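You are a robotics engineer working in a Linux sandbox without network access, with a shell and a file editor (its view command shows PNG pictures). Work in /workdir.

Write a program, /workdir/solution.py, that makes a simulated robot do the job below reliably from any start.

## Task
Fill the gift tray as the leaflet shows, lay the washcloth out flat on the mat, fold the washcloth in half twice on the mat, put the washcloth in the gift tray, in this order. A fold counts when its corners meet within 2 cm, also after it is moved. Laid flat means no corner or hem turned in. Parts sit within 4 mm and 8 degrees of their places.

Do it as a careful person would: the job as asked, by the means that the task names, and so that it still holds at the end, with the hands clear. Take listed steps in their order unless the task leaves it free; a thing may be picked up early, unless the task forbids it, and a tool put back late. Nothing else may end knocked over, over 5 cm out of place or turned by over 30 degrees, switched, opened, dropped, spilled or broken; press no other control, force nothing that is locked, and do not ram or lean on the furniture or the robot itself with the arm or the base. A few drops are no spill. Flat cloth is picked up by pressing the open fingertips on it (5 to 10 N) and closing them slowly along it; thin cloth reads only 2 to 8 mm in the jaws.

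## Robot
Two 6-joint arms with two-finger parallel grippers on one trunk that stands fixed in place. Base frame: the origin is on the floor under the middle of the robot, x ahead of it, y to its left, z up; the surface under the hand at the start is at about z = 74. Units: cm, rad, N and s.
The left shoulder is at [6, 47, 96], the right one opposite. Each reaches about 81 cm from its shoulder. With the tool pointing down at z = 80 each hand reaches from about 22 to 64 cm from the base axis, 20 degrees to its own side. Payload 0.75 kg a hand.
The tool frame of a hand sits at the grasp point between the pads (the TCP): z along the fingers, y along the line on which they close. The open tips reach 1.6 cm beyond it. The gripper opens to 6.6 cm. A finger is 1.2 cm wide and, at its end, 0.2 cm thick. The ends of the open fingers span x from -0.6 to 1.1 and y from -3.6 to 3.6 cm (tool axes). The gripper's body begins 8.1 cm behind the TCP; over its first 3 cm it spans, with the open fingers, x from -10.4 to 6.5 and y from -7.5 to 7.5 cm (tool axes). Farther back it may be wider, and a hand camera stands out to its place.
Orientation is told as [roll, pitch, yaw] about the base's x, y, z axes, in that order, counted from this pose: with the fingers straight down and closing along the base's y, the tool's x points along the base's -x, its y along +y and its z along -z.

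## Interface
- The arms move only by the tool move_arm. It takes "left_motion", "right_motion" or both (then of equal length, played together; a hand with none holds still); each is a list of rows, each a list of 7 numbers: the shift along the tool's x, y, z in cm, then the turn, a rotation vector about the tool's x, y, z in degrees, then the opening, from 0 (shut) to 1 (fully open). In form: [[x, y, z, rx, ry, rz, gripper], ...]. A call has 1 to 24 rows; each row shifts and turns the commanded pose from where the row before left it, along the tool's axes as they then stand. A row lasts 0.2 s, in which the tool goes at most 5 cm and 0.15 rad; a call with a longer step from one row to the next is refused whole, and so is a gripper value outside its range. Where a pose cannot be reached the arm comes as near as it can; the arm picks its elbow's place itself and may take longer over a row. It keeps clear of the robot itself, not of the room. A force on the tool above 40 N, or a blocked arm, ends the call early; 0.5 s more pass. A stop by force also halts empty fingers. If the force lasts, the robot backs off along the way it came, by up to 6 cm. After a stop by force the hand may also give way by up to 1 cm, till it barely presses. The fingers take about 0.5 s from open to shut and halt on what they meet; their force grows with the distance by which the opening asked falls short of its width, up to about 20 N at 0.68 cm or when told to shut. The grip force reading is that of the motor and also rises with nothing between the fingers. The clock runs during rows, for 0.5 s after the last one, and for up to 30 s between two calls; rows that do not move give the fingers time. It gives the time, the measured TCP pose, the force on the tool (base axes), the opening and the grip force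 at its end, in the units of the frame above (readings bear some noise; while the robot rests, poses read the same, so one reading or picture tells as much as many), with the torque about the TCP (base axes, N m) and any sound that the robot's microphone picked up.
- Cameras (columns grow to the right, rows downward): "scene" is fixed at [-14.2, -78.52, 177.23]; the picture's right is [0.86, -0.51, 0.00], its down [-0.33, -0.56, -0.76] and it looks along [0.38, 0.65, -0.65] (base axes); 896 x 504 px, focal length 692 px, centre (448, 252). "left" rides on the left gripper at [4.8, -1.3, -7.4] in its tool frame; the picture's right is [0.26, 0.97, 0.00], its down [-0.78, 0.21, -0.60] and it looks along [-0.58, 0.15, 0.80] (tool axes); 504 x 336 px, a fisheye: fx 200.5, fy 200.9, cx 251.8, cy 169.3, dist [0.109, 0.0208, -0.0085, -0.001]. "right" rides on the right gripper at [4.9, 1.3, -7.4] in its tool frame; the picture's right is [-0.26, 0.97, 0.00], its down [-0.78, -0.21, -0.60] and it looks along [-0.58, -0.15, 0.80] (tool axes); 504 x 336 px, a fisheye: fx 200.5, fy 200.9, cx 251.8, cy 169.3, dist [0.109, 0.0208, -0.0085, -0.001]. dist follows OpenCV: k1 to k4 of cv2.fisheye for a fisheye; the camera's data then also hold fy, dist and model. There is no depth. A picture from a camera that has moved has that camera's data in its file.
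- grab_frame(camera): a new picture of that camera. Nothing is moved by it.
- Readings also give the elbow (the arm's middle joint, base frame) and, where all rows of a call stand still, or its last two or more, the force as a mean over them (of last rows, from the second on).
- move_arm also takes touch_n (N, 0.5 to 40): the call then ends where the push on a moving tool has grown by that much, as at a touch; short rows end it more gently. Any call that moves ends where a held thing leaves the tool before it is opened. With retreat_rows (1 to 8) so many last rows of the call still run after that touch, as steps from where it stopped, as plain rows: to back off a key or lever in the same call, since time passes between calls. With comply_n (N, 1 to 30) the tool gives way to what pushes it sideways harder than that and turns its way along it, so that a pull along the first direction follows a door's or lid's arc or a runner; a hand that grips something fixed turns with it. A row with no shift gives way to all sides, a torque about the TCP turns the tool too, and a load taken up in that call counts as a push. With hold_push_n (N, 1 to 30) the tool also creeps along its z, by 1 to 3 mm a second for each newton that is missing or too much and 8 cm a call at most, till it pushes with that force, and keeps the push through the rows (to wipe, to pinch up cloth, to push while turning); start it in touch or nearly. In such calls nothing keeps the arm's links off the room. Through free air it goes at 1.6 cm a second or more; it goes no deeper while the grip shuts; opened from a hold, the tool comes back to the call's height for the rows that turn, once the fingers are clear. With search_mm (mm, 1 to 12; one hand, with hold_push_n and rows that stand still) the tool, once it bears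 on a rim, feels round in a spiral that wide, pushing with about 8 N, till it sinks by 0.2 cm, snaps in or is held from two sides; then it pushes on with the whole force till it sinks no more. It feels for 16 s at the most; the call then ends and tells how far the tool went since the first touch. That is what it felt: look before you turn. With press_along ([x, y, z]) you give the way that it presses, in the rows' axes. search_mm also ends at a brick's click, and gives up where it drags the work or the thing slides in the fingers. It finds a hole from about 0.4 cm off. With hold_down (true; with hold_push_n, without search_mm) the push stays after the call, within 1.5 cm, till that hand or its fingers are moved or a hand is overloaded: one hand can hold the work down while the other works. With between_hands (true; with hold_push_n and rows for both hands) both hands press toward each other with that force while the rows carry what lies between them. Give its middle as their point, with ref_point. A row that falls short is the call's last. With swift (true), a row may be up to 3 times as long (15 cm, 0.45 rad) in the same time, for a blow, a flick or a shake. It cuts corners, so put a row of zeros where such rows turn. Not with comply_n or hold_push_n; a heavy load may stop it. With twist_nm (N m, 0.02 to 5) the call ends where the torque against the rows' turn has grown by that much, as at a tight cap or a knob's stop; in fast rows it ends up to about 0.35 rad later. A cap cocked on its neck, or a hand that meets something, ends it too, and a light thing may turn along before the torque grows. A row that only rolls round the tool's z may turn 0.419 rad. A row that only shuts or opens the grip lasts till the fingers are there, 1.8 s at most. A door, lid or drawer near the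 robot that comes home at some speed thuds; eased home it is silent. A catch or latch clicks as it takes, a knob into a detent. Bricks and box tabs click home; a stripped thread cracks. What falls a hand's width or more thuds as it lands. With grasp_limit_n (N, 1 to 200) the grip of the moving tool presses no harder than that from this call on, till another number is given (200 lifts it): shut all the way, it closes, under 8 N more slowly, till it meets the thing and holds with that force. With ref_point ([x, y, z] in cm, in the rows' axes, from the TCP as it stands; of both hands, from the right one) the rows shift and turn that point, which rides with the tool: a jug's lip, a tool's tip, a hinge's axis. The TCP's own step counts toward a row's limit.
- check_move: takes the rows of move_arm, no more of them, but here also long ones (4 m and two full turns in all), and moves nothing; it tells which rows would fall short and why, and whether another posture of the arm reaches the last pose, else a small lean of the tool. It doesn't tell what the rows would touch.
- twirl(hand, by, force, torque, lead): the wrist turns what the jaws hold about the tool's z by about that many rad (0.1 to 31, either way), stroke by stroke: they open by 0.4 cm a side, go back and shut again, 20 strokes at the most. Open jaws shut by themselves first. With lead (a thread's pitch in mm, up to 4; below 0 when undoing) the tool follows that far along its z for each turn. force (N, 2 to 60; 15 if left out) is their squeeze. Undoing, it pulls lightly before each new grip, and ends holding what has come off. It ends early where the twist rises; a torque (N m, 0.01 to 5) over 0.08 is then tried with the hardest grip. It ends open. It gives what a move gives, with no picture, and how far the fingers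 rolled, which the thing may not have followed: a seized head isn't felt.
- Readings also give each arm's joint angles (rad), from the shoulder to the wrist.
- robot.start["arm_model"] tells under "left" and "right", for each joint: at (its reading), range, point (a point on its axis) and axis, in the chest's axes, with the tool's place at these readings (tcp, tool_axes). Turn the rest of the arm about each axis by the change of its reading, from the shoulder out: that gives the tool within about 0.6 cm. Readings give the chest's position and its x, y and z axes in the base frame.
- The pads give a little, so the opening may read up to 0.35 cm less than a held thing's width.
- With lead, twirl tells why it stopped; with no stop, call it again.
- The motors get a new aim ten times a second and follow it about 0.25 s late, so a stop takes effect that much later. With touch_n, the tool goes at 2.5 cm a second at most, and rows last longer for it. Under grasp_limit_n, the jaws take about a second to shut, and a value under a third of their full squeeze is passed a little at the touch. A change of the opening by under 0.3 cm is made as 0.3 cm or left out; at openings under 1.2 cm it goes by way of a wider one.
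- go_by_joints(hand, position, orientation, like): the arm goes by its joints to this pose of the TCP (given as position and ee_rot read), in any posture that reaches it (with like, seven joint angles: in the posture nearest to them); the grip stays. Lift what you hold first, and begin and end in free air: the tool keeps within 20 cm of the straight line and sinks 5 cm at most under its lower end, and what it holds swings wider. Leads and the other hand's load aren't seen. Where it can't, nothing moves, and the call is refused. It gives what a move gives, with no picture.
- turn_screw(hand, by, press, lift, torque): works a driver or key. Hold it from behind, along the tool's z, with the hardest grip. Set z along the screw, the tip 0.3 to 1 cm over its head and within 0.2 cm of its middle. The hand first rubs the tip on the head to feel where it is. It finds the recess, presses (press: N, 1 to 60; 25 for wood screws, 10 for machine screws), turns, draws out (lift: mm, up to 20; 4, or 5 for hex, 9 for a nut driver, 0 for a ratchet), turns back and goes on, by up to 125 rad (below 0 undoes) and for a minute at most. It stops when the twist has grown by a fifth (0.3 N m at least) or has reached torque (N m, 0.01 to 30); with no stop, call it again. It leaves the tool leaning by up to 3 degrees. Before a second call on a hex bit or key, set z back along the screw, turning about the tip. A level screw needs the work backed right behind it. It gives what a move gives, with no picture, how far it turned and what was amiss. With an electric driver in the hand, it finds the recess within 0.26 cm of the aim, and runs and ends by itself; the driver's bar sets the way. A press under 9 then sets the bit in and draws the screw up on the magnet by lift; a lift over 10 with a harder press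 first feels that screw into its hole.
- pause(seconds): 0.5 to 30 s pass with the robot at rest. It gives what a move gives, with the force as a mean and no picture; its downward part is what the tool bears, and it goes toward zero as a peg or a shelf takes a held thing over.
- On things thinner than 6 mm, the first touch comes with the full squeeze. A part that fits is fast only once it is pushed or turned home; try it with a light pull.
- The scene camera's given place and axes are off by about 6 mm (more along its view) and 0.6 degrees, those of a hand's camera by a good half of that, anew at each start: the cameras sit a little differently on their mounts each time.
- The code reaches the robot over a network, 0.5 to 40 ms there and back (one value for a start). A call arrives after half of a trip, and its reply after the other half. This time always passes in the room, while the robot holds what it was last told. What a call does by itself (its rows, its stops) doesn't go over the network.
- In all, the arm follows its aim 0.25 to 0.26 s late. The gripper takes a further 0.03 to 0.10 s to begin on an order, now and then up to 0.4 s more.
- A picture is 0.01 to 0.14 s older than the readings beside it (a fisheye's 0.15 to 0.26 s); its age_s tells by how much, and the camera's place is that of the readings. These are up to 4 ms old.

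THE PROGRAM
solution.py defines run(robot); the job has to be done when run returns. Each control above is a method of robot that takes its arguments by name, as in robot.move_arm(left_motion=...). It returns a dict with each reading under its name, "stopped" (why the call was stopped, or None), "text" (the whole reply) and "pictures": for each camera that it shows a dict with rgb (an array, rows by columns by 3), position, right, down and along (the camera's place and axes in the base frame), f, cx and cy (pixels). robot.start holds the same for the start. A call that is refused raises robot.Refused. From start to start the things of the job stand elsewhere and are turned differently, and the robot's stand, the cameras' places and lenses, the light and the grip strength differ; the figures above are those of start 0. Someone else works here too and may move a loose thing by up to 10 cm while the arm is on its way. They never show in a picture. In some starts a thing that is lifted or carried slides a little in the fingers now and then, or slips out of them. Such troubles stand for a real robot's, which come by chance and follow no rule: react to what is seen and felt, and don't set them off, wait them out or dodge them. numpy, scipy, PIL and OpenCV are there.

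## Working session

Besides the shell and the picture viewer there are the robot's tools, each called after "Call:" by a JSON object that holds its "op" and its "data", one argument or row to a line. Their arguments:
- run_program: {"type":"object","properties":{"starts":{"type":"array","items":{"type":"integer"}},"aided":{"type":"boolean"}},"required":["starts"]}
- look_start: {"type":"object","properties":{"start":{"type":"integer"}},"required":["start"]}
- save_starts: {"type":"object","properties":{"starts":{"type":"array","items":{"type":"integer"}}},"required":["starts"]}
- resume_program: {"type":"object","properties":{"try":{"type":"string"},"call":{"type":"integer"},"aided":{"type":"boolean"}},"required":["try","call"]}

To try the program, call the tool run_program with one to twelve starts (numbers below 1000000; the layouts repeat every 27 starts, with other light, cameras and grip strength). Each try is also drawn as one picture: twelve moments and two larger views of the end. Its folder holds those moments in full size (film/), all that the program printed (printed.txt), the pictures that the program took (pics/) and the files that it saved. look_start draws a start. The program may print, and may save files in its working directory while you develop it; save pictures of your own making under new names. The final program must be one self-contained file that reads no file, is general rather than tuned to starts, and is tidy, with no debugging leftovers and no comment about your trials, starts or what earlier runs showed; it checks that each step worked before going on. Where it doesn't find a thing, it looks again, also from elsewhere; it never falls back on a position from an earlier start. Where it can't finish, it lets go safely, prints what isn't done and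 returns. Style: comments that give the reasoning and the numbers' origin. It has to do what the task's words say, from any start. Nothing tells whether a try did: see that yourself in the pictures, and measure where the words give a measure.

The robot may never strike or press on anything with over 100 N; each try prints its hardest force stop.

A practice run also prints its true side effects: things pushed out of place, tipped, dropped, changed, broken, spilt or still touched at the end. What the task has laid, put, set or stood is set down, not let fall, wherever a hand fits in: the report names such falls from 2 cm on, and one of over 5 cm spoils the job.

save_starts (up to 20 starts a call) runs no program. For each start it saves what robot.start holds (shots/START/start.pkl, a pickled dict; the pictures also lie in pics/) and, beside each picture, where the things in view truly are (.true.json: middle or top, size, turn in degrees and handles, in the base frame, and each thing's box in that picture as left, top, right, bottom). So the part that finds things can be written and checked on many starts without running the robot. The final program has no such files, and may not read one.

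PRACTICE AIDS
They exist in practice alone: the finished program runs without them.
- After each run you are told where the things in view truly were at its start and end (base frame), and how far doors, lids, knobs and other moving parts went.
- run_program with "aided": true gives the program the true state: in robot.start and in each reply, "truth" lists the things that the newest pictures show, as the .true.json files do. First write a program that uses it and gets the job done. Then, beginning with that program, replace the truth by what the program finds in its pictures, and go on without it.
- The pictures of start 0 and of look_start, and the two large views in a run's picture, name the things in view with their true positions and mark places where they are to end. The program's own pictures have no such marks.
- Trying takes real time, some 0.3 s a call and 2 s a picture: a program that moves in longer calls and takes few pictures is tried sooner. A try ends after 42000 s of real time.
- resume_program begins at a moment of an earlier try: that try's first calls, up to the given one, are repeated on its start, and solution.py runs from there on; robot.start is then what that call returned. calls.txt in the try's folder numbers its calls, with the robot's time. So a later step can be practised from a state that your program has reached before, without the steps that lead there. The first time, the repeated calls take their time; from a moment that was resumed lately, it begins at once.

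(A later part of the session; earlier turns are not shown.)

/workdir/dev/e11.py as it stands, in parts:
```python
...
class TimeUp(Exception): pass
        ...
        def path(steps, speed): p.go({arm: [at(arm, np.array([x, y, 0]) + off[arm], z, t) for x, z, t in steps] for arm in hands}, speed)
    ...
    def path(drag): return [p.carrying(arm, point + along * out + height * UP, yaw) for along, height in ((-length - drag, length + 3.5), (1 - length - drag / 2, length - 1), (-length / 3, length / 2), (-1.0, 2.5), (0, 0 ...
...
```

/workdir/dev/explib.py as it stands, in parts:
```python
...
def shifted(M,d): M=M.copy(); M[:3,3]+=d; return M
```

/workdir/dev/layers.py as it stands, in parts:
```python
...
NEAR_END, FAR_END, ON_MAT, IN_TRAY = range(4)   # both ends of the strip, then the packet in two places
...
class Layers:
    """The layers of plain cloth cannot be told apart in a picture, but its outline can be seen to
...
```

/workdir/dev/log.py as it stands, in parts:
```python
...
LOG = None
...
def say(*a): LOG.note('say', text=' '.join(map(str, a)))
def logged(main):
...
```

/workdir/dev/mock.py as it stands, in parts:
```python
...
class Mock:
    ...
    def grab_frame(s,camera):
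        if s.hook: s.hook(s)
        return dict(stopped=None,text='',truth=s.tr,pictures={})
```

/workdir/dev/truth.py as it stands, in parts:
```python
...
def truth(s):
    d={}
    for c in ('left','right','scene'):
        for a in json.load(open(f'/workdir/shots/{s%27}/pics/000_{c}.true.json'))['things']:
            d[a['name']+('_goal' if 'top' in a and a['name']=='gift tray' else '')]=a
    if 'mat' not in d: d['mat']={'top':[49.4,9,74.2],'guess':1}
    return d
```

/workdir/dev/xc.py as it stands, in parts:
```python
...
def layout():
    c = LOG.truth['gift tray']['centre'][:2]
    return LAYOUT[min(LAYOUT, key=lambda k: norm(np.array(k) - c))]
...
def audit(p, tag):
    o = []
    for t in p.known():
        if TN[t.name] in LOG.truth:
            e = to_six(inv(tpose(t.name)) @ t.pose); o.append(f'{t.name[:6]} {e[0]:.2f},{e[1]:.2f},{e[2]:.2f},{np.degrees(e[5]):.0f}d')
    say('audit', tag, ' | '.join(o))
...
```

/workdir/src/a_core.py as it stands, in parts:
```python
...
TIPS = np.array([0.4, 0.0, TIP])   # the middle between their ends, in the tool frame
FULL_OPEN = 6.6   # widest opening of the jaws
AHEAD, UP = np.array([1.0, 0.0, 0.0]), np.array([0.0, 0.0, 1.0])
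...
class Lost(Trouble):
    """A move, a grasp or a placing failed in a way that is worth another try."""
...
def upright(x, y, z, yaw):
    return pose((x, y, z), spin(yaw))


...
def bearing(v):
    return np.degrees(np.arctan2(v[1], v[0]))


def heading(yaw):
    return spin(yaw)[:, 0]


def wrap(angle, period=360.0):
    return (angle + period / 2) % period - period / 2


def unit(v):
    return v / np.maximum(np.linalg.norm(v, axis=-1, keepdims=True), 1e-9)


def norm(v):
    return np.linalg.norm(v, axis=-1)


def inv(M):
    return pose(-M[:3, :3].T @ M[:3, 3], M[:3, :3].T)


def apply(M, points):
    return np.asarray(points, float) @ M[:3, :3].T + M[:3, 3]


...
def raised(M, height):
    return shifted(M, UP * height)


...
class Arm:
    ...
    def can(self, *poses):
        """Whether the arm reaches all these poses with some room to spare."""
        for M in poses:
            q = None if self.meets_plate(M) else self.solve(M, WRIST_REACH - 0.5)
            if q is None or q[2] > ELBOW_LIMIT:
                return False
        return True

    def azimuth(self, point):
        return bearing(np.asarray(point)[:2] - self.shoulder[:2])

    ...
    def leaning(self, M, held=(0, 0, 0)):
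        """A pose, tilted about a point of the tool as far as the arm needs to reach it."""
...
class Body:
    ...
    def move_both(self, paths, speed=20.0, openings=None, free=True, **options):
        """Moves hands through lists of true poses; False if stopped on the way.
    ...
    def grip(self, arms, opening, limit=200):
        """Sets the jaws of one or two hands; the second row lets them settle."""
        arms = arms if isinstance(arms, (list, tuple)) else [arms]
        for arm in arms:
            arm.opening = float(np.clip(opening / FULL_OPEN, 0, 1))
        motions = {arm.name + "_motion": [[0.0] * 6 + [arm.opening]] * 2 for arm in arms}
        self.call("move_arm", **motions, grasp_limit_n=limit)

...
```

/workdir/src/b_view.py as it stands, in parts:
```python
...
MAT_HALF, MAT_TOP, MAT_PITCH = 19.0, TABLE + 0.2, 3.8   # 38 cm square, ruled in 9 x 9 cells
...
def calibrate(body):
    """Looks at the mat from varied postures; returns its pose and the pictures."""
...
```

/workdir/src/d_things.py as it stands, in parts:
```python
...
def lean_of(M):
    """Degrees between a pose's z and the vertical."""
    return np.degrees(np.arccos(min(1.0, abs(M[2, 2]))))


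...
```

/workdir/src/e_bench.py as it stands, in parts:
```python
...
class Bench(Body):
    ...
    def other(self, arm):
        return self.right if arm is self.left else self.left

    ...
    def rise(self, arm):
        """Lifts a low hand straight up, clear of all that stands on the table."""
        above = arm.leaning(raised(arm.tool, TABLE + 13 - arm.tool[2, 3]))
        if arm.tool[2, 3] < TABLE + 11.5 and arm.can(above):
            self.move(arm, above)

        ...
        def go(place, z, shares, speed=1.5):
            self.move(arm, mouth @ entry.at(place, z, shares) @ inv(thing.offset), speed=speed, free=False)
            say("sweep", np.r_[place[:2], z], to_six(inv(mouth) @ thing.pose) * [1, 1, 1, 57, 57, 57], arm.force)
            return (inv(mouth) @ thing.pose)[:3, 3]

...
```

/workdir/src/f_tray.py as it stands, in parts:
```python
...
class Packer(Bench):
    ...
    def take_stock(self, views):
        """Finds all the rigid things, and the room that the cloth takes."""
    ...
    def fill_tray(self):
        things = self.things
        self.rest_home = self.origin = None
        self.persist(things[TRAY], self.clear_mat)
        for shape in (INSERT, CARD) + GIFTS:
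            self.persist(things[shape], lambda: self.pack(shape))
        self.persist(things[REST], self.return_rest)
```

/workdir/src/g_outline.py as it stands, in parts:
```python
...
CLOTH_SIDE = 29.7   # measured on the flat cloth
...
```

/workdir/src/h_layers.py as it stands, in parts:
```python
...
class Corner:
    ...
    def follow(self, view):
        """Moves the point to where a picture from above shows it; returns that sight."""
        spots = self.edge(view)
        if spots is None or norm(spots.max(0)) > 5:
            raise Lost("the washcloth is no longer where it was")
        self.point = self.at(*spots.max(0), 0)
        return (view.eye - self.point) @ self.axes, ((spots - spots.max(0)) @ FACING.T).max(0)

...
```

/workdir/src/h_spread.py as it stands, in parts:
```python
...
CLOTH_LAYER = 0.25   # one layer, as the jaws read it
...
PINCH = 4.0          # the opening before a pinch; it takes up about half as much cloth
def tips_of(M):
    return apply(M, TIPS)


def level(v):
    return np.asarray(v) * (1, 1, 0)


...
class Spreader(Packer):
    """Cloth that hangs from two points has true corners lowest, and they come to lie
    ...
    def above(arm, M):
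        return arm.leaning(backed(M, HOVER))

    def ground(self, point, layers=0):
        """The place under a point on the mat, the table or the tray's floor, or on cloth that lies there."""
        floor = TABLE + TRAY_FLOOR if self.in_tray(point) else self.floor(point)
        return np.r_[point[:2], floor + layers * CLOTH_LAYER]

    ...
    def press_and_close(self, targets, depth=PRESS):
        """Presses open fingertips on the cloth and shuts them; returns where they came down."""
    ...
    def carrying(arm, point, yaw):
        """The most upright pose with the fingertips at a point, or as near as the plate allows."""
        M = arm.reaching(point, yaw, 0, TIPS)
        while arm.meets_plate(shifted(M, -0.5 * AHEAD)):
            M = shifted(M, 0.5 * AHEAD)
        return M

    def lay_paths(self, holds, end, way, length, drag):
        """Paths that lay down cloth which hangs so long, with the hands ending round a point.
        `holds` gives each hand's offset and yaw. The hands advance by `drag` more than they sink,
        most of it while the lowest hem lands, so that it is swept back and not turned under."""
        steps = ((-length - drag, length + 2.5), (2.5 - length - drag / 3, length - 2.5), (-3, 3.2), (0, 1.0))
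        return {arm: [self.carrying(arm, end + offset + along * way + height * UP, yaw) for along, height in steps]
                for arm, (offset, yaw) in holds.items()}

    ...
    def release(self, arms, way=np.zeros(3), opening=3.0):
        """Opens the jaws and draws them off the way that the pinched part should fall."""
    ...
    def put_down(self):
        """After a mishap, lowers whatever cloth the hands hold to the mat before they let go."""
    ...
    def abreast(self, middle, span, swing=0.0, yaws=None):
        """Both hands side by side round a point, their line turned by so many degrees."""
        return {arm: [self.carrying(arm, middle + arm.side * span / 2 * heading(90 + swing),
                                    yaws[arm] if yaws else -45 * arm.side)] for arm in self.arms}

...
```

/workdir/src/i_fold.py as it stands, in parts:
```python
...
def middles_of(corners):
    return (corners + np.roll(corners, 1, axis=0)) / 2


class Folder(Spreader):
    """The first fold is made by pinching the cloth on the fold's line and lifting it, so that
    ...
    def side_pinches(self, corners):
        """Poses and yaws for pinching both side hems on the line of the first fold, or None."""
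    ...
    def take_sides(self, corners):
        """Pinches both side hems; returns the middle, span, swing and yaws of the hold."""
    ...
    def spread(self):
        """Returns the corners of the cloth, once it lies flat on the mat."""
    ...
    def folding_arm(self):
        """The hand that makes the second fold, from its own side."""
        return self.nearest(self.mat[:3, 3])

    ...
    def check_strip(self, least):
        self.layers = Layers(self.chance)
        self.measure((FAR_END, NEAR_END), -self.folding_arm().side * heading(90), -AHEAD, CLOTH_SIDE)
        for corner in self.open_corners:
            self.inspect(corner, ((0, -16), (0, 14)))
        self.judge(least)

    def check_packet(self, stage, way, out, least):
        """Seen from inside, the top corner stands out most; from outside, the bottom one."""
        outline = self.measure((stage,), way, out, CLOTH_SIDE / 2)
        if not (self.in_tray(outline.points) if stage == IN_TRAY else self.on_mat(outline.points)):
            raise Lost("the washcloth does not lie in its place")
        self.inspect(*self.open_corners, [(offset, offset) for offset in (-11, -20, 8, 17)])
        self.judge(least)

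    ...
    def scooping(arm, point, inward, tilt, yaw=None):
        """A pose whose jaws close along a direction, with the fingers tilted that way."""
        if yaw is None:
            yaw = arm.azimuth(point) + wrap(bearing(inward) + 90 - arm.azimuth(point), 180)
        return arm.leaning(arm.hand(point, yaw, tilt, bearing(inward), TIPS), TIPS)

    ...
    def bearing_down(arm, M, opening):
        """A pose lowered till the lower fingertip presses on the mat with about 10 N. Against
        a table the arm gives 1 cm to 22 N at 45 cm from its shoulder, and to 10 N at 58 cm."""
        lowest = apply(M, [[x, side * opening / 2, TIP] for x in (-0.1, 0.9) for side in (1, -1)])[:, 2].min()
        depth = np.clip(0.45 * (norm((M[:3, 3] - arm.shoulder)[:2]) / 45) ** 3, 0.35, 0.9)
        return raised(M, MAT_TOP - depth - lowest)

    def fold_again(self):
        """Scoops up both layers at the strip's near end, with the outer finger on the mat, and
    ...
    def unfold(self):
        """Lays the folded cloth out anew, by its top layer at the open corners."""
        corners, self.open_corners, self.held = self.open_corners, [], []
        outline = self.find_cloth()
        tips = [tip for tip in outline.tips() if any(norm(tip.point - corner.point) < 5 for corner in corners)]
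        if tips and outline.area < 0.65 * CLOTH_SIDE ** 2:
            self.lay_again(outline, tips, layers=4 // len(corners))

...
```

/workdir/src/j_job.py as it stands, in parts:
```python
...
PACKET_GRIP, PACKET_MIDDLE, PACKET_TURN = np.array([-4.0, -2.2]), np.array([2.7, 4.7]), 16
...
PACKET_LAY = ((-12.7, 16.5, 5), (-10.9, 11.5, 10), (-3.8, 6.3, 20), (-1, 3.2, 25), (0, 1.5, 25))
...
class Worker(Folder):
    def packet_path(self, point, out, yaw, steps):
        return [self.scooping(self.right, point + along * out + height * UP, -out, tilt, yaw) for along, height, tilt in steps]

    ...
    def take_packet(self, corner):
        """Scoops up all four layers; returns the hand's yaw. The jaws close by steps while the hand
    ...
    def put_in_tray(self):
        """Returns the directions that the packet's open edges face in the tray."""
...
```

```bash
cd /workdir; cat > dev/e16.py <<'EOF'
# ---- edge-push experiments ----
LIMIT = 1130
ORDER = [1, 9, 10, 13, 16, 19, 22, 25, 26]
class TimeUp(Exception): pass
def cloth_truth():
    w = LOG.truth['washcloth']; return apply(G, w['own_corners']), w['lies_open']
def report(tag, **k):
    C, o = cloth_truth(); LOG.note('state', name=tag, C=C, open=o, B=apply(G, LOG.truth['washcloth']['corners']), centre=apply(G, LOG.truth['washcloth']['centre']), **k); return C
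_see = Spreader.see_cloth
def see_cloth(self):
    if LOG.time > LIMIT and not self.late: raise TimeUp()
    n = LOG.n; o = _see(self); LOG.note('outline', first=n, points=o.points, real=o.real, truth=cloth_truth()); report('seen'); return o
Spreader.see_cloth = see_cloth
Folder.late = False
def stage(self, tag, arm=None, **k):
    arm = arm or self.folding_arm(); report(tag, tip=tips_of(arm.tool), w=arm.width, F=arm.force, lean=round(lean_of(arm.tool)), order=self.order, **k)
Folder.stage = stage
Folder.inspect = lambda self, corner, offsets: report('inspect', stage=corner.stage, point=corner.point, axes=corner.axes, order=self.order)
Folder.judge = lambda self, least: None
def true_middle(self, corner, view):
    corner.follow(view); C = cloth_truth()[0]; own = np.argsort(norm(level(C - corner.point)))[:2]
    return np.r_[C[own, :2].mean(0), corner.point[2]]
Layers.middle = true_middle
def carry_on_mat(p):
    (corner,) = p.open_corners; arm = p.right; out = corner.second
    p.tray_lays = lambda corner, yaw: [(0, None, None, None)]
    try: yaw = p.take_packet(corner)
    finally: del p.tray_lays
    p.go({arm: p.packet_path(corner.at(*PACKET_GRIP, 0), out, yaw, PACKET_LAY)}, 10); p.stage('claid', arm)
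    p.release([arm], 1.5 * out, 4.5); p.stage('cdone', arm)

FOLD_SHIFT, FOLD_SKEW = 0.15, 0.0
def frame(p):
    C = cloth_truth()[0][p.order]; way = unit(level(C[1] + C[2] - C[0] - C[3])); out = np.cross(way, UP); out *= -np.sign(out[0]); return C, way, out
def offsets(p):
    C, way, out = frame(p); a, b = C[3] - C[0], C[2] - C[1]
    return np.array([a @ way, a @ out, b @ way, b @ out])
def trial_note(p, arm, phase, par):
    report('trim', phase=phase, par=par, o=offsets(p), order=p.order, tool=arm.tool, tip=tips_of(arm.tool), F=arm.force, w=arm.width, arm=arm.name)
def insist(p, arm, path, speed, opening=None):
    any(p.move_both({arm: path}, speed, None if opening is None else {arm: opening}, free=False) for _ in range(3))
def edge_push(p, arm, **par):
    C, way, out = frame(p); gap = 1.5 + 1.2 * np.tan(np.radians(21 + par['tilt']))
    d, hem, low = (-out, C[2] - par['inset'] * unit(level(C[2] - C[3])), 1) if par['kind'] == 'B' else (way, C[3] - par['inset'] * out, 0)
    gap += max(0.0, (C[1] - C[2]) @ out if par['kind'] == 'B' else (C[3] - C[0]) @ way) * (par['height'] < 0.6)
    def at(x, z=0.0): return p.scooping(arm, np.r_[(hem + (x - gap) * d)[:2], MAT_TOP + par['height'] + z], -d, par['tilt'])
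    if not arm.can(at(0), at(0, 6), at(gap + 2.5)): say('cannot', par); return
    p.rise(arm) if norm(level(tips_of(arm.tool) - hem)) > 8 else None
    p.go({arm: [at(0, 6)]}, 22, openings={arm: 0}); trial_note(p, arm, 'before', par)
    p.go({arm: [at(0, 1.5)]}, 8); insist(p, arm, [at(0)], 4); trial_note(p, arm, 'down', par)
    for x in np.arange(0.9, gap + 2.6, 0.5):
        insist(p, arm, [at(x)], 3); trial_note(p, arm, 'step', par); o = offsets(p)
        if o[3] < -1.1 or o[2] > 0.9 or (frame(p)[0][low] - C[low]) @ d > 1.1: break
    insist(p, arm, [at(x - 1.5, 0.5), at(x - 1.5, 6)], 6); trial_note(p, arm, 'done', par)
def take_sides_y(p, corners, shift):
    A = p.folding_arm(); B = p.other(A); plan = p.side_pinches(corners); opening = 4.6
    middles = middles_of(corners); k = np.argmax(B.side * middles[:, 1]); inward = unit(level(middles[k - 2] - middles[k]))
    point = p.ground(middles[k] + (opening / 2 - 1.17) * inward + shift * AHEAD)
    yaw = B.azimuth(point) + wrap(bearing(inward) + 90 - B.azimuth(point), 180); M = p.scooping(B, point, inward, 11, yaw)
    p.go({B: [p.above(B, M)], A: [p.above(A, plan[A][0])]}, openings={B: opening, A: PINCH})
    p.go({B: [raised(M, 3.0)]}, 15); p.go({B: [raised(M, 2.0)]}, 5); p.go({B: [p.bearing_down(B, M, opening)]}, 4, free=False); p.stage('ypressed', B)
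    p.grip(B, 0); p.go({B: [p.carrying(B, point + 2 * inward + 1.5 * UP, yaw)]}, 6); p.stage('ylifted', B)
    C = cloth_truth()[0]; M = plan[A][0]; mid = (C[p.order[0]] + C[p.order[3]]) / 2
    M = shifted(M, level(mid - 1.5 * inward + FOLD_SHIFT * AHEAD - tips_of(M))); p.press_and_close({A: M})
    if min(A.width, B.width * 1.3) < CLOTH_LAYER: raise Lost('a hand missed the washcloth')
    tips = {A: tips_of(M), B: point + 2 * inward}; left, right = tips[p.left], tips[p.right]
    return (left + right) / 2, norm(left - right), wrap(bearing(left - right) - 90), {A: plan[A][1], B: yaw}
def fold_once(p, corners, kind, par):
    A = p.folding_arm(); B = p.other(A)
    middle, span, swing, yaws = take_sides_y(p, corners, par['shift']) if kind == 'Y' else p.take_sides(corners)
    report('taken', kind=kind, par=par, order=p.order, tips=[tips_of(a.tool) for a in (A, B)], w=[A.width, B.width])
    length = CLOTH_SIDE / 2 - PINCH / 2
    lifts = [p.abreast(middle + height * UP, span, swing, yaws) for height in (3, length + 3 + 2 * (kind == 'Y'))]
    p.go({arm: lifts[0][arm] + lifts[1][arm] for arm in p.arms}, 12, free=False)
    x, y = p.mat[:2, 3]
    end = np.array([max(45.5, x - 2.5), np.clip(6.5 * A.side, y - 3.2, y + 3.2), MAT_TOP])
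    holds = {arm: (arm.side * span / 2 * heading(90), yaws[arm] - swing) for arm in p.arms}
    p.cloth_at = end - 6 * AHEAD; paths = p.lay_paths(holds, end, AHEAD, length, 7)
    if kind == 'Y': paths[B] = [B.leaning(raised(M, h), TIPS) for M, h in zip(paths[B], (2, 2, 1, 0.5))]
    def note(phase): report('lay', phase=phase, o=offsets(p), order=p.order, w=[A.width, B.width], kind=kind)
    p.go({arm: path[:1] for arm, path in paths.items()}, 12, free=False); note('hang')
    p.go({arm: path[1:] for arm, path in paths.items()}, 12, free=False); note('end')
    if kind == 'EP':
        p.release([B], AHEAD); note('B released')
        if np.abs(offsets(p)).max() < 3: edge_push(p, B, **par)
        p.release([A], AHEAD); note('released')
    else:
        p.release(p.arms, AHEAD); note('released')
        if kind == 'E' and np.abs(offsets(p)).max() < 3: edge_push(p, B, **par)
    pick = lambda *v: v[p.dice.integers(len(v))]
    for arm, more in ((B, dict(kind='B', height=pick(0.65, 0.85), tilt=pick(0, 12), inset=pick(2.5, 5))), (A, dict(kind='A', height=pick(0.65, 0.85), tilt=pick(0, 15), inset=2.5))):
        o = offsets(p)
        if np.abs(o).max() < 3 and o[3] > -0.2 and o[2] < 0.45: edge_push(p, arm, **more)
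    for arm in p.arms: p.rise(arm); p.grip(arm, FULL_OPEN) if arm.opening == 0 else None
    note('final')
def E(tilt, height, inset, kind='E'): return kind, dict(kind='B', tilt=tilt, height=height, inset=inset)
def Y(shift): return 'Y', dict(shift=shift)
PLAN = [[E(0, 0.15, 2.5), Y(-0.65), E(30, 0.15, 2.5)], [E(0, 0.65, 2.5), E(15, 0.15, 2.5, 'EP'), Y(-1.4)], [E(15, 0.4, 2.5), Y(-2.1), E(0, 0.65, 5)],
        [E(30, 0.15, 2.5), E(0, 0.65, 2.5, 'EP'), Y(-0.65)], [Y(-1.4), E(0, 0.15, 5), E(15, 0.65, 2.5)], [E(0, 0.4, 2.5, 'EP'), Y(-0.65), E(15, 0.15, 5)],
        [E(15, 0.65, 2.5), E(30, 0.4, 5), Y(-2.1)], [E(15, 0.15, 5), E(0, 0.65, 5), Y(-1.4)], [Y(-0.65), E(30, 0.15, 2.5, 'EP'), E(0, 0.4, 2.5)]]
def cloth_main(p, lay):
    count = ORDER.index(lay) if lay in ORDER else lay % 9; p.dice = np.random.default_rng(lay); folds = 0
    for turn in itertools.count():
        try:
            p.late = False
            if p.open_corners: say('UNFOLD'); p.unfold()
            corners = p.spread(); C = report('FLAT'); p.late = True
            side = p.folding_arm().side; p.order = [int(np.argmax(C[:, :2] @ v)) for v in ((1, side), (1, -side), (-1, -side), (-1, side))]
            folds += 1; fold_once(p, corners, *PLAN[count][(folds - 1) % 3]); report('fold1', order=p.order)
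            if LOG.time > LIMIT + 50: return
            p.check_strip(0)
            way, out = p.fold_again(); p.check_packet(ON_MAT, way, out, 0); LOG.grab_frame(camera='scene')
            if LOG.time > LIMIT + 80: return
            if folds == 2 or count % 3 == 0 and folds == 1 or LOG.time > LIMIT - 100:
                way, out = p.put_in_tray(); LOG.grab_frame(camera='scene'); p.check_packet(IN_TRAY, way, out, 0); audit(p, 'cloth')
                if LOG.time > LIMIT - 60: return
            else: carry_on_mat(p)
        except Lost as e:
            say('LOST', e); p.put_down()
def main(robot):
    global G
    p = Worker(robot); p.mat, views = calibrate(p); lay = layout()
    LOG.note('cal', mat=p.mat, errors={a.name: a.errors for a in p.arms}, mounts={a.name: a.mounts for a in p.arms})
    G = p.mat @ inv(upright(*LOG.truth['mat']['top'], 0))
    p.take_stock(views); audit(p, 'stock')
    try: p.fill_tray(); audit(p, 'filled')
    except Trouble as e:
        say('RIGID FAILED', traceback.format_exc()); print('RIGID', e)
        for arm in p.arms: p.rise(arm); p.grip(arm, FULL_OPEN)
    p.cloth_at = p.cloth_points.mean(0); p.cloth_points = np.zeros((0, 3))
    try: cloth_main(p, lay)
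    except TimeUp: pass
run = logged(main)
EOF
cat src/e_bench.py
```

```text
# ---------------------------------------------------------------------------
# Looking for things, moving among them, taking them and setting them down
# ---------------------------------------------------------------------------

def hand_solids(width, margin):
    """Fingers and body of a hand; the camera stands out at the body's front."""
    return finger_solids(width, margin) + [
        box_solid((-10.4 - margin, -7.5 - margin, -25), (6.5 + margin, 7.5 + margin, -8.1 + margin)),
        box_solid((2, -3.5, -12), (7.0 + margin, 3.5, -6.5 + margin))]


def inside(points, solids):
    return np.any([(points @ solid[:, :3].T <= solid[:, 3]).all(-1) for solid in solids], axis=0)


def backed(M, distance):
    return M @ pose((0, 0, -distance))


class Grip:
    """A way to hold a thing: a point between the fingertips in its frame, the
    direction (yaw) in which the jaws close, what they then read and how far they open
    before, and a tilt about the line of closing."""

    def __init__(self, point, closing, width, opening, tilt=0.0):
        R = rot(np.radians(tilt) * heading(closing)) @ spin(closing - 90) @ DOWN_AXES
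        self.tool = pose(point - R @ TIPS, R)
        self.width, self.opening, self.cost = width, opening, 0.0


# For each shape, best first: the height of the fingertips above its foot, the
# direction of closing, its width there and the opening. In its place the insert
# stands 1.1 cm above the rim, and the gifts have neighbours along x, but for the
# soap, which has the card along y. The tips end 1.3 cm or more above the insert.
GRIPS = {INSERT: [(2.1, 90, 5.8, 6.6)], REST: [(0.9, 90, 3.2, 5.0)],
         CARD: [(3.4, 90, 0.25, 3.0), (4.6, 0, 6.0, 6.6)], SOAP: [(2.9, 0, 6.0, 6.6), (2.9, 90, 2.2, 4.2)],
         CANDLE: [(2.9, 90, 4.2, 6.2)], BOTTLE: [(3.3, 90, 3.2, 5.2)], BALM: [(3.6, 90, 1.7, 3.8)]}


def grips(shape, places):
    """The grips with level jaws and fingers from above at all of a thing's places,
    the most upright first. Past 50 degrees the hand's body would touch the table."""
    # An insert that has fallen among the gifts may have to be taken off its middle.
    offsets = (0, 4, -4) if shape is INSERT and places[0][2, 3] > MAT_TOP + 0.25 else (0,)
    kinds, found = [(pose((x, 0, height)), *kind) for x in offsets for height, *kind in GRIPS[shape]], []
    if shape is SOAP:   # lying flat, it can also be taken by its top and its foot
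        kinds.append((pose(shape.middle, rot([0, np.pi / 2, 0])), 0, shape.size[2], 6.2))
    for rank, (frame, closing, width, opening) in enumerate(kinds):
        # On a thing that lies, the tips reach past its middle as far as the table allows.
        room = (places[0] @ frame)[2, 3] - apply(places[0], shape.points)[:, 2].min()
        for flip, tilt in itertools.product((0, 180), range(-90, 91, 5)):
            grip = Grip(np.zeros(3), closing + flip, width, opening, tilt)
            lean = lean_of(places[0] @ frame @ grip.tool)
            bite = min(0.9, room - 0.15 - np.sin(np.radians(lean))) * (lean_of(places[0]) > 45)
            grip.tool = frame @ backed(grip.tool, -max(0.0, bite))
            tools = [place @ grip.tool for place in places]
            grip.cost = max(map(lean_of, tools)) / 10 + 10 * rank
            if all(M[2, 2] < 0 and lean_of(M) <= 51 and abs(M[2, 1]) < 0.4 for M in tools):
                found.append(grip)
    return sorted(found, key=lambda grip: grip.cost)


# The arm strays by 2 to 3 mm even on a short way, and the seats leave 1.5 to 2 mm
# in all. So a part comes in tilted and short of its seat: its low side dips in,
# meets the far wall and draws the light tray along, till the high side drops in too.
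# The slopes along x and y (degrees) are about two thirds of those that would jam.
ENTRY_SLOPES = {INSERT: (3, 4.5), CARD: (6, 12), SOAP: (7, 7), CANDLE: (10, 10), BOTTLE: (13, 13), BALM: (18, 18)}
ENTRY_SHORT, ENTRY_PAST = 0.28, 0.2


class Entry:
    """A sweep of a part over its seat in a level direction, in the axes of the seat's rim."""

    def __init__(self, shape, way):
        self.way = np.sign(way) if shape.period else unit(way)
        self.slope = np.radians(ENTRY_SLOPES[shape]) * self.way[:2]
        self.start = -ENTRY_SHORT * self.way
        dips = np.abs(self.slope) * shape.size[:2] / 2
        # A block goes across first, so that its long sides guide it while it goes along.
        self.legs = [self.way * (0, 1, 0), self.way * (1, 0, 0)] if shape.period else [self.way]
        # The height of the foot's middle when it lands, and of its high side above that.
        self.landing, self.dip = (dips[0] - dips[1], dips[0]) if shape.period else (0.0, norm(dips))

    def at(self, place, z, shares=(1, 1)):
        return pose(place * (1, 1, 0) + UP * z, rot(np.cross(UP, np.r_[self.slope * shares, 0])))


# The share of a thing's edge points that a true fit has at least, where it is not 0.45.
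LEAST_SHARE = {TRAY: 0.3, CARD: 0.3, INSERT: 0.55}


class Bench(Body):
    """The robot with what it knows of its table."""

    def __init__(self, robot):
        super().__init__(robot)
        self.things = {shape: Thing(shape) for shape in (TRAY, INSERT, REST, CARD, SOAP, CANDLE, BOTTLE, BALM)}
        self.mat = None
        self.cloth_points = np.zeros((0, 3))

    def known(self, *but):
        return [thing for thing in self.things.values() if thing.offset is not None and thing not in but]

    def load(self, arm):
        return [thing for thing in self.known() if thing.rides_on(arm)]

    def busy(self, arm):
        """Whether a hand holds a thing, or up to four layers of cloth."""
        return bool(self.load(arm)) or (arm.opening == 0 and 0.12 < arm.width < 1.5)

    def floor(self, point):
        on_mat = np.abs(apply(inv(self.mat), point)[:2]).max() < MAT_HALF
        return MAT_TOP if on_mat else TABLE

    def other(self, arm):
        return self.right if arm is self.left else self.left

    def nearest(self, point):
        return self.left if point[1] > 0 else self.right

    # ---- moving

    def obstacles(self, *but):
        return np.vstack([np.zeros((0, 3))] + [thing.points for thing in self.known(*but)])

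    @staticmethod
    def clashes(M, solids, points):
        """Whether solids in the tool frame would hold any of the points at the pose M."""
        return inside(apply(inv(M), points[norm(points - M[:3, 3]) < 22]), solids).any()

    def solids(self, arm, width, margin):
        """The hand and a box round each thing that it carries, in the tool frame."""
        solids = hand_solids(width, margin)
        for thing in self.load(arm):
            to_thing = inv(thing.pose) @ arm.tool
            box = box_solid(thing.shape.low - margin, thing.shape.high + margin)
            solids.append(np.c_[box[:, :3] @ to_thing[:3, :3], box[:, 3] - box[:, :3] @ to_thing[:3, 3]])
        return solids

    def move(self, arm, *path, **options):
        arrived = super().move(arm, *path, **options)
        self.check_hold(arm)
        return arrived

    def travel(self, arm, goal, opening=None, speed=25.0):
        """Goes up, across and down to a pose. A load goes no higher than it takes to
        clear the things on the way: what slips from a low hand does not fall far."""
        self.make_way(self.other(arm), goal)
        load, start = self.load(arm), arm.tool
        solids = self.solids(arm, max(arm.width, opening or 0), 0.8)
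        points = np.vstack([self.obstacles(*load), self.cloth_points])
        lowest = min(start[2, 3], goal[2, 3]) if load else TABLE + 12
        for z in lowest + np.arange(0, 24):
            ends = [M if z <= M[2, 3] else arm.leaning(raised(M, z - M[2, 3])) for M in (start, goal)]
            joints = [arm.solve(M, WRIST_REACH + 0.7) for M in ends]
            if any(q is None for q in joints):
                continue
            way = [pose(ends[0][:3, 3] + share * (ends[1] - ends[0])[:3, 3],
                        arm.true(joints[0] + share * (joints[1] - joints[0]))[:3, :3])
                   for share in np.linspace(0, 1, 24)[1:-1]]
            # Under way the arm sags by up to 1.5 cm more than where it comes to rest.
            sags = [min(1.5, *(norm((M - end)[:2, 3]) / 3 for end in ends)) for M in way]
            if not any(self.clashes(raised(M, -sag), solids, points) or arm.meets_plate(M) for M, sag in zip(way, sags)):
                break
        path = [M for M, plain in zip(ends, (start, goal)) if M is not plain] + [goal]
        if not self.move(arm, *path, speed=speed, opening=opening):
            raise Lost(f"the {arm.name} hand was stopped on its way")

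    def parking(self, arm):
        return arm.reaching((30, arm.side * 38, 102), -arm.side * 50, 10)

    def rise(self, arm):
        """Lifts a low hand straight up, clear of all that stands on the table."""
        above = arm.leaning(raised(arm.tool, TABLE + 13 - arm.tool[2, 3]))
        if arm.tool[2, 3] < TABLE + 11.5 and arm.can(above):
            self.move(arm, above)

    def make_way(self, arm, goal):
        """Parks an empty hand if it is within 32 cm of where the other one is going."""
        near = arm.side * (arm.tool[1, 3] - goal[1, 3]) < 32
        if near and not self.busy(arm) and norm(arm.tool[:3, 3] - self.parking(arm)[:3, 3]) > 3:
            self.rise(arm)
            self.move(arm, self.parking(arm), speed=25)

    # ---- looking

    def area(self):
        """The table within reach; it ends 2.4 cm before the mat, and 70 cm either side of its middle."""
        x, y = self.mat[:2, 3]
        return (x - MAT_HALF - 1.4, max(-72, y - 66)), (68, min(60, y + 66))

    def survey(self, turn=0.0):
        """Pictures of the whole table from three distances a side. A loaded hand stays."""
        arms = [arm for arm in self.arms if not self.busy(arm)]
        views = [self.look(arm) for arm in self.arms if arm not in arms]
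        for arm in arms:
            self.rise(arm)
        for x, z, tilt in ((26, 103, 0), (37, 104, 4), (45, 102, 16)):
            paths = {arm: [arm.reaching((x, arm.side * (31 - turn / 3), z), -arm.side * turn, tilt)] for arm in arms}
            self.move_both(paths, 25, {arm: FULL_OPEN for arm in arms})
            views += [self.look(arm) for arm in arms]
        return views

    def views_of(self, arm, point, distance):
        """Pictures of a place from two sides, for depth."""
        views = []
        for turn, ahead in ((-35, 0), (35, 14)):
            M = arm.viewing(point, distance, arm.azimuth(point) + turn, 0, ahead)
            if M is not None:
                aside = shifted(M, heading(arm.azimuth(point) + 90) * turn * distance / 130)
                self.travel(arm, aside if arm.can(aside) else M, FULL_OPEN)
                views.append(self.look(arm))
        return views

    def spot(self, thing, views, area, fallen=False):
        """Searches pictures for a thing; True if it is there."""
        floors = [TABLE + 0.25]
        insert = self.things[INSERT]
        if thing.shape in POCKETS and insert.carrier is self.things[TRAY]:
            floors += [insert.pose[2, 3] + INSERT_TOP - depth for depth in (0, POCKET_DEPTH)]
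        if thing.shape is CARD:
            floors.append(TABLE + 0.9)   # in its rest
        riders = [other for other in self.known() if other.rides_on(thing)]
        last, seat = None if thing.offset is None else thing.pose, None
        host = self.things[TRAY] if thing is insert else insert
        if thing.shape in SEATS and last is not None and host.rides_on(self.things[TRAY]) | (thing is insert):
            seat = host.pose @ SEATS[thing.shape]
            seat = seat if norm((seat - last)[:2, 3]) < 3 else None
        M = search(thing.shape, views, self.known(thing, *riders), area, floors, last, seat, fallen)
        if M is None:
            return False
        if thing.offset is not None and thing.shape.period < 360 and M[2, 2] > 0.9:
            # Of the turns that look alike, the one nearest to the last known is meant.
            change = yaw_of(thing.pose) - yaw_of(M)
            M = M @ upright(0, 0, 0, change - (wrap(change, 180) if thing.shape.period else 0))
        support = self.support(thing, M)
        if lean_of(M) > 60:   # the pictures tell the height of a lying thing less well than its floor does
            floor = support.pose[2, 3] + TRAY_FLOOR if support else self.floor(M[:3, 3])
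            M = raised(M, max(0.0, floor - apply(M, thing.shape.points)[:, 2].min()))
        thing.settle(M, support)
        if thing.shape is TRAY and insert.seated:
            any(self.refit(insert, view) for view in views)
        return True

    def support(self, thing, M):
        """The thing that another one stands in, if any."""
        for shape in (INSERT, REST, TRAY) if thing.shape in POCKETS else (TRAY,) if thing.shape is INSERT else ():
            host = self.things[shape]
            if host.offset is not None and (np.abs(apply(inv(host.pose), M[:3, 3])[:2]) < shape.size[:2] / 2).all():
                return host
        return None

    def around(self, place):
        low, high = self.area()
        return np.maximum(place[:2] - 16, low), np.minimum(place[:2] + 16, high)

    def find(self, thing, places=(), fallen=False):
        """Looks for a thing round its last place, or closely at other likely places,
        and then over the whole table, twice. Returns the pictures that show it."""
        spots = [] if thing.offset is None else [(thing.middle, 30), (thing.middle, 19)]
        for place, distance in spots + [(place, 19) for place in places]:
            place = np.r_[place[:2], TABLE + 2]
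            arm = self.nearest(place)
            if self.busy(arm):   # the other hand looks across, from well away
                arm, distance = self.other(arm), distance + 22
            views = self.views_of(arm, place, distance)
            if views and self.spot(thing, views, self.around(place), fallen):
                return views
        for turn in (0, 60):
            views = self.survey(turn)
            if self.spot(thing, views, self.area(), fallen):
                return views
        raise Trouble(f"the {thing.name} was not found")

    def refit(self, thing, view, swivels=()):
        """Corrects a thing's pose by a close picture; False if it is not about there.
        A held thing is also tried as if it had swivelled in the jaws by so many degrees."""
        if thing.shape is CARD and isinstance(thing.carrier, Thing):
            thing = thing.carrier   # seen from above, a standing card is a mere line
        held = isinstance(thing.carrier, Arm)
        spread, axes = (HELD, view.tool) if held else (ASKEW if 5 < lean_of(thing.pose) < 85 else RESTING, None)
        reaches = (5.0, 11.0, 25.0)
        if thing.shape is TRAY:
            # From close by its pale, parallel edges are mistaken for one another, and
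            # the pictures that found it are better. This one only confirms them.
            spread, reaches = np.array(RESTING) / 25, (3.5,)
        fits = []
        while len(fits) < len(reaches) and not any(fit[1] > 0.75 for fit in fits):
            fits.append(fit_shape(thing.shape, thing.pose, [view], self.known(thing), reaches[len(fits)], spread, axes))
        M, share, count = max(fits, key=lambda fit: fit[1])
        for swivel in swivels:
            guess = view.tool @ pose(R=rot([0, np.radians(swivel), 0])) @ thing.offset
            fit = fit_shape(thing.shape, guess, [view], self.known(thing), 14.0, spread, axes)
            if fit[1] > share + 0.08:
                M, share, count = fit
        say("refit", thing.name, "held" * held, to_six(inv(thing.pose) @ M) * [1, 1, 1, 57, 57, 57], round(share, 2), count)
        if share < LEAST_SHARE.get(thing.shape, 0.45) or count < 20:
            return False
        if thing.shape is INSERT and thing.seated:
            # The insert is a close fit in the tray and far easier to see, so it places both.
            tray = M @ inv(BAY)
            thing.carrier.settle(upright(*tray[:2, 3], M[2, 3] - TRAY_FLOOR, yaw_of(tray)), None)
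        else:
            thing.settle(M, thing.carrier)
        return True

    # ---- taking and setting down

    def riders(self, thing):
        return [other for other in self.known() if other.rides_on(thing)]

    def top(self, thing):
        return max(other.points[:, 2].max() for other in [thing] + self.riders(thing))

    def best_grip(self, arm, thing, *places):
        """The cheapest grip that suits all the places, or None. Leaning costs, and so
        does a wrist near the end of its roll, which leaves no room to correct."""
        points, best = self.obstacles(thing, *self.riders(thing)), None
        for grip in grips(thing.shape, places):
            tools = [place @ grip.tool for place in places]
            if best and grip.cost >= best.cost:
                break
            if not all(arm.can(M, backed(M, 4)) for M in tools):
                continue
            if any(self.clashes(M, hand_solids(grip.opening if M is tools[0] else grip.width + 0.8, 0.1), points)
                   for M in tools):
                continue
            roll = max(abs(arm.solve(M)[5]) for M in tools)
            grip.cost += roll / 10 + 10 * max(0.0, roll - 2.7)
            if not best or grip.cost < best.cost:
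                best = grip
        return best

    def check_hold(self, arm):
        """Raises Lost if the thing in a hand has slipped out: the jaws have closed."""
        for thing in self.load(arm):
            if thing.carrier is arm and arm.width < 0.5 * thing.held_width:
                thing.settle(thing.pose, None)
                raise Lost(f"the {thing.name} slipped out of the {arm.name} hand")

    def close_on(self, arm, thing, grip, limit=200):
        """Brings the jaws round a thing and shuts them. Returns the tool's target."""
        depth = self.top(thing) - apply(thing.pose @ grip.tool, TIPS)[2]
        self.travel(arm, arm.leaning(backed(thing.pose @ grip.tool, depth + 2.5)), grip.opening)
        # The last look comes as late as it can, for the thing may have been moved.
        if not self.refit(thing, self.look(arm)):
            raise Lost(f"the {thing.name} is no longer where it was")
        target = thing.pose @ grip.tool
        self.move(arm, backed(target, depth + 0.7), speed=10)
        self.creep(arm, backed(target, depth + 0.5), TIPS, 0.15, 2)
        self.move(arm, target, speed=3, free=False, touch_n=20)
        say("take", thing.name, apply(inv(target), apply(arm.tool, TIPS)) - TIPS, arm.force)
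        if (inv(target) @ arm.tool)[2, 3] > -0.6:
            self.grip(arm, 0, limit)
            say("width", arm.width, arm.squeeze)
            # The pads give by up to 0.35 cm.
            if max(grip.width - 0.5, grip.width / 3) < arm.width < grip.width + 0.25:
                return target
            self.grip(arm, grip.opening)
        self.move(arm, backed(target, depth + 2.0), speed=10)
        raise Lost(f"the {arm.name} hand missed the {thing.name}")

    def take(self, arm, thing, goal):
        """Grips a thing so that it can be set down at the goal, and lifts it clear."""
        grip = self.best_grip(arm, thing, thing.pose, goal)
        if grip is None:
            raise Lost(f"the {arm.name} hand has no grip on the {thing.name}")
        target = self.close_on(arm, thing, grip)
        # A thing that stands in a seat must leave it straight up.
        lift = 2.4 if thing.carrier in (self.things[REST], self.things[INSERT]) else 1.5
        # Closing centres the thing between the pads, and squares it to them.
        slide = (inv(arm.tool) @ target)[:3, 3] * (1, 0, 1)
        thing.settle(arm.tool @ pose(slide) @ inv(grip.tool), arm)
        thing.held_width = arm.width
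        self.move(arm, raised(target, lift), speed=8)

    def let_go(self, arm, thing, carrier):
        """Opens the jaws by no more than neighbours allow, and backs off."""
        thing.settle(thing.pose, carrier)
        self.grip(arm, min(arm.width + 1.4, FULL_OPEN))
        self.move(arm, arm.leaning(backed(arm.tool, self.top(thing) - apply(arm.tool, TIPS)[2] + 2.5)), speed=12)

    def hover(self, arm, thing, goal):
        """Carries a thing to a pose and sees how it now sits in the jaws."""
        self.travel(arm, goal @ inv(thing.offset), speed=18)
        view = self.look(arm)
        self.check_hold(arm)
        self.refit(thing, view)
        return view

    def set_down(self, arm, thing, goal):
        self.hover(arm, thing, raised(goal, 1.5))
        self.move(arm, raised(goal, -0.25) @ inv(thing.offset), speed=6, free=False)
        say("set down", thing.name, to_six(inv(goal) @ thing.pose), arm.force)
        self.let_go(arm, thing, None)
        thing.settle(shifted(goal, (thing.pose - goal)[:3, 3] * (1, 1, 0)), None)

    def lookout(self, arm, thing, host, mouth):
        """A place near a seat's mouth from where the held thing leaves edges of the
        host in view, both lengthwise and across. Near and low places are preferred."""
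        solids, points = self.solids(arm, arm.width, 0.6), self.obstacles(thing)
        stand_in, choices = Thing(thing.shape), [(0.0, (0, 0, 7))]
        for offset in itertools.product((0, -5, 5), (4, -4, 10), (2.5, 7)):
            stand_in.settle(mouth @ pose(offset), None)
            M = stand_in.pose @ inv(thing.offset)
            if arm.can(M) and not self.clashes(M, solids, points):
                edges = visible_edges(host.shape, host.pose, arm.view.moved_to(M), self.known(host, thing) + [stand_in])
                shown = min(45, *np.abs(edges[:, 3:5]).sum(0))
                choices.append((shown - norm(offset) / 2 - 2 * offset[2], offset))
        return mouth @ pose(max(choices)[1])

    def entries(self, arm, thing, host, mouth):
        """The sweeps that the arm can make without touching the parts nearby. It
        strays most along its reach, so those that go that way come first."""
        inward = host.pose[:3, :3].T @ heading(arm.azimuth(mouth[:3, 3]) + 180) * (1, 1, 0)
        solids, points, found = hand_solids(arm.width, 0.15), self.obstacles(thing), []
        for turn in (0, 180, 90, 270):
            way = spin(turn) @ inward
            if thing.shape is INSERT:
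                way[1] = 1.0   # toward the end wall, not the small stops
            entry = Entry(thing.shape, way)
            tools = [mouth @ M @ inv(thing.offset) for M in (entry.at(entry.start, 1.0), entry.at(0.4 * entry.way, -0.5))]
            if arm.can(*tools) and not any(self.clashes(M, solids, points) for M in tools):
                found.append(entry)
        return found

    def sweep(self, arm, thing, mouth, entry, depth):
        """Works a held part into its seat; True if it went all the way down."""
        def go(place, z, shares, speed=1.5):
            self.move(arm, mouth @ entry.at(place, z, shares) @ inv(thing.offset), speed=speed, free=False)
            say("sweep", np.r_[place[:2], z], to_six(inv(mouth) @ thing.pose) * [1, 1, 1, 57, 57, 57], arm.force)
            return (inv(mouth) @ thing.pose)[:3, 3]

        above = mouth @ entry.at(entry.start, entry.dip + 0.5) @ inv(thing.offset)
        self.travel(arm, raised(above, 0.7), speed=12)
        self.move(arm, above, speed=4)
        self.creep(arm, above, thing.offset[:3, 3], 0.15, 2)
        say("way", entry.way)
        # The arm gives by 1 cm to 8 N, and a part that hangs by one end swivels in the jaws
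        # from 5 N on. So the aim lies only 3 mm below the part, and runs ahead of it
        # till friction is overcome.
        aim, shares = entry.start, (1, 1)
        foot = go(aim, entry.landing - 0.3, shares, 2)
        rim = max(0.0, foot[2] - entry.landing)
        for leg in entry.legs:
            if leg is not entry.legs[0]:
                foot = go(aim + 0.2 * entry.legs[0], rim - entry.landing - 0.25, shares)
                aim, shares = foot + 0.1 * entry.legs[0], (1, 0)
            for lead in (0.3, 0.7, 1.1):
                aim = aim + leg * (ENTRY_PAST + lead - aim @ leg)
                foot = go(aim, max(foot[2] - 0.25, -0.7), shares)
                if foot @ leg > ENTRY_PAST - 0.05:
                    break
        # It keeps pushing on, tilted, till the high side is well below the rim.
        for z in (0.55, 0.85):
            aim = aim + 0.25 * entry.way
            foot = go(aim, rim - entry.dip - z, shares)
            if foot[2] < rim - entry.dip - 0.25:
                foot = go(foot, min(foot[2] - 0.3, -1.1), (0, 0), 2)
                return go(foot, -depth - 0.4, (0, 0), 3)[2] < rim + 0.45 - depth
        return False

    def tap(self, arm, card, mouth):
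        """Pictures do not tell how far the card stands out of the jaws, and it slides under a
        push. So it is touched down on the wood between its slot and the soap's pocket."""
        place = mouth @ pose((0, -0.82, 0))
        self.travel(arm, raised(place, 1.2) @ inv(card.offset), speed=12)
        self.move(arm, raised(place, -0.45) @ inv(card.offset), speed=3, free=False)
        say("tap", to_six(inv(place) @ card.pose) * [1, 1, 1, 57, 57, 57], arm.force)
        card.settle(raised(card.pose, (mouth - card.pose)[2, 3]), arm)

    def fit_in(self, arm, thing, host, seat, depth, tries):
        """Puts a held thing into its seat (a pose in the host), so deep below a rim.
        False if it would not go in; it is then still held."""
        def mouth():
            return host.pose @ raised(seat, depth)

        for attempt in range(tries):
            view = self.hover(arm, thing, self.lookout(arm, thing, host, mouth()))
            if not self.refit(host, view):
                self.find(self.things[TRAY])
                self.refit(host, self.hover(arm, thing, self.lookout(arm, thing, host, mouth())))
            entries = self.entries(arm, thing, host, mouth())
            if not entries:
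                break
            if thing.shape is CARD:
                self.tap(arm, thing, mouth())
            if self.sweep(arm, thing, mouth(), entries[attempt % len(entries)], depth):
                # The tray has come along: the seat is where the part is.
                tray = self.things[TRAY]
                tray.settle(shifted(tray.pose, (thing.pose - host.pose @ seat)[:3, 3] * (1, 1, 0)), None)
                self.let_go(arm, thing, host)
                thing.settle(host.pose @ seat, host)
                return True
            # It may have swivelled, so it comes out with room to spare and is looked at.
            height = mouth()[2, 3] + 1.0 + thing.shape.size[0] / 10 - thing.pose[2, 3]
            self.move(arm, arm.leaning(raised(arm.tool, height)), speed=6)
            self.refit(thing, self.look(arm), (-10, 10, -20, 20, -30, 30))
        return False

    def persist(self, thing, step, tries=5):
        """Runs a step on a thing; after a failed grasp it finds the thing and starts over."""
        for _ in range(tries):
            try:
                return step()
            except Lost as reason:
                say("LOST", reason)
                # Jaws that have shut over a pocket would grip it from inside as they open.
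                for arm in self.arms:
                    if not self.busy(arm):
                        self.rise(arm)
                # It may have been moved along with what it stands in.
                tray, rest = self.things[TRAY], self.things[REST]
                if thing.rides_on(tray):
                    self.find(tray)
                sought = rest if thing.rides_on(rest) else thing
                if not isinstance(sought.carrier, Arm):
                    views = self.find(sought, fallen=True)
                    # What has fallen may have knocked the gifts over.
                    for gift in self.known(sought, *(self.things[shape] for shape in (TRAY, INSERT, REST, CARD))):
                        if gift.carrier in (tray, None) and norm(gift.middle - sought.middle) < 18:
                            self.spot(gift, views, self.around(gift.middle), fallen=True)
        raise Trouble(f"the {thing.name} could not be handled")
```

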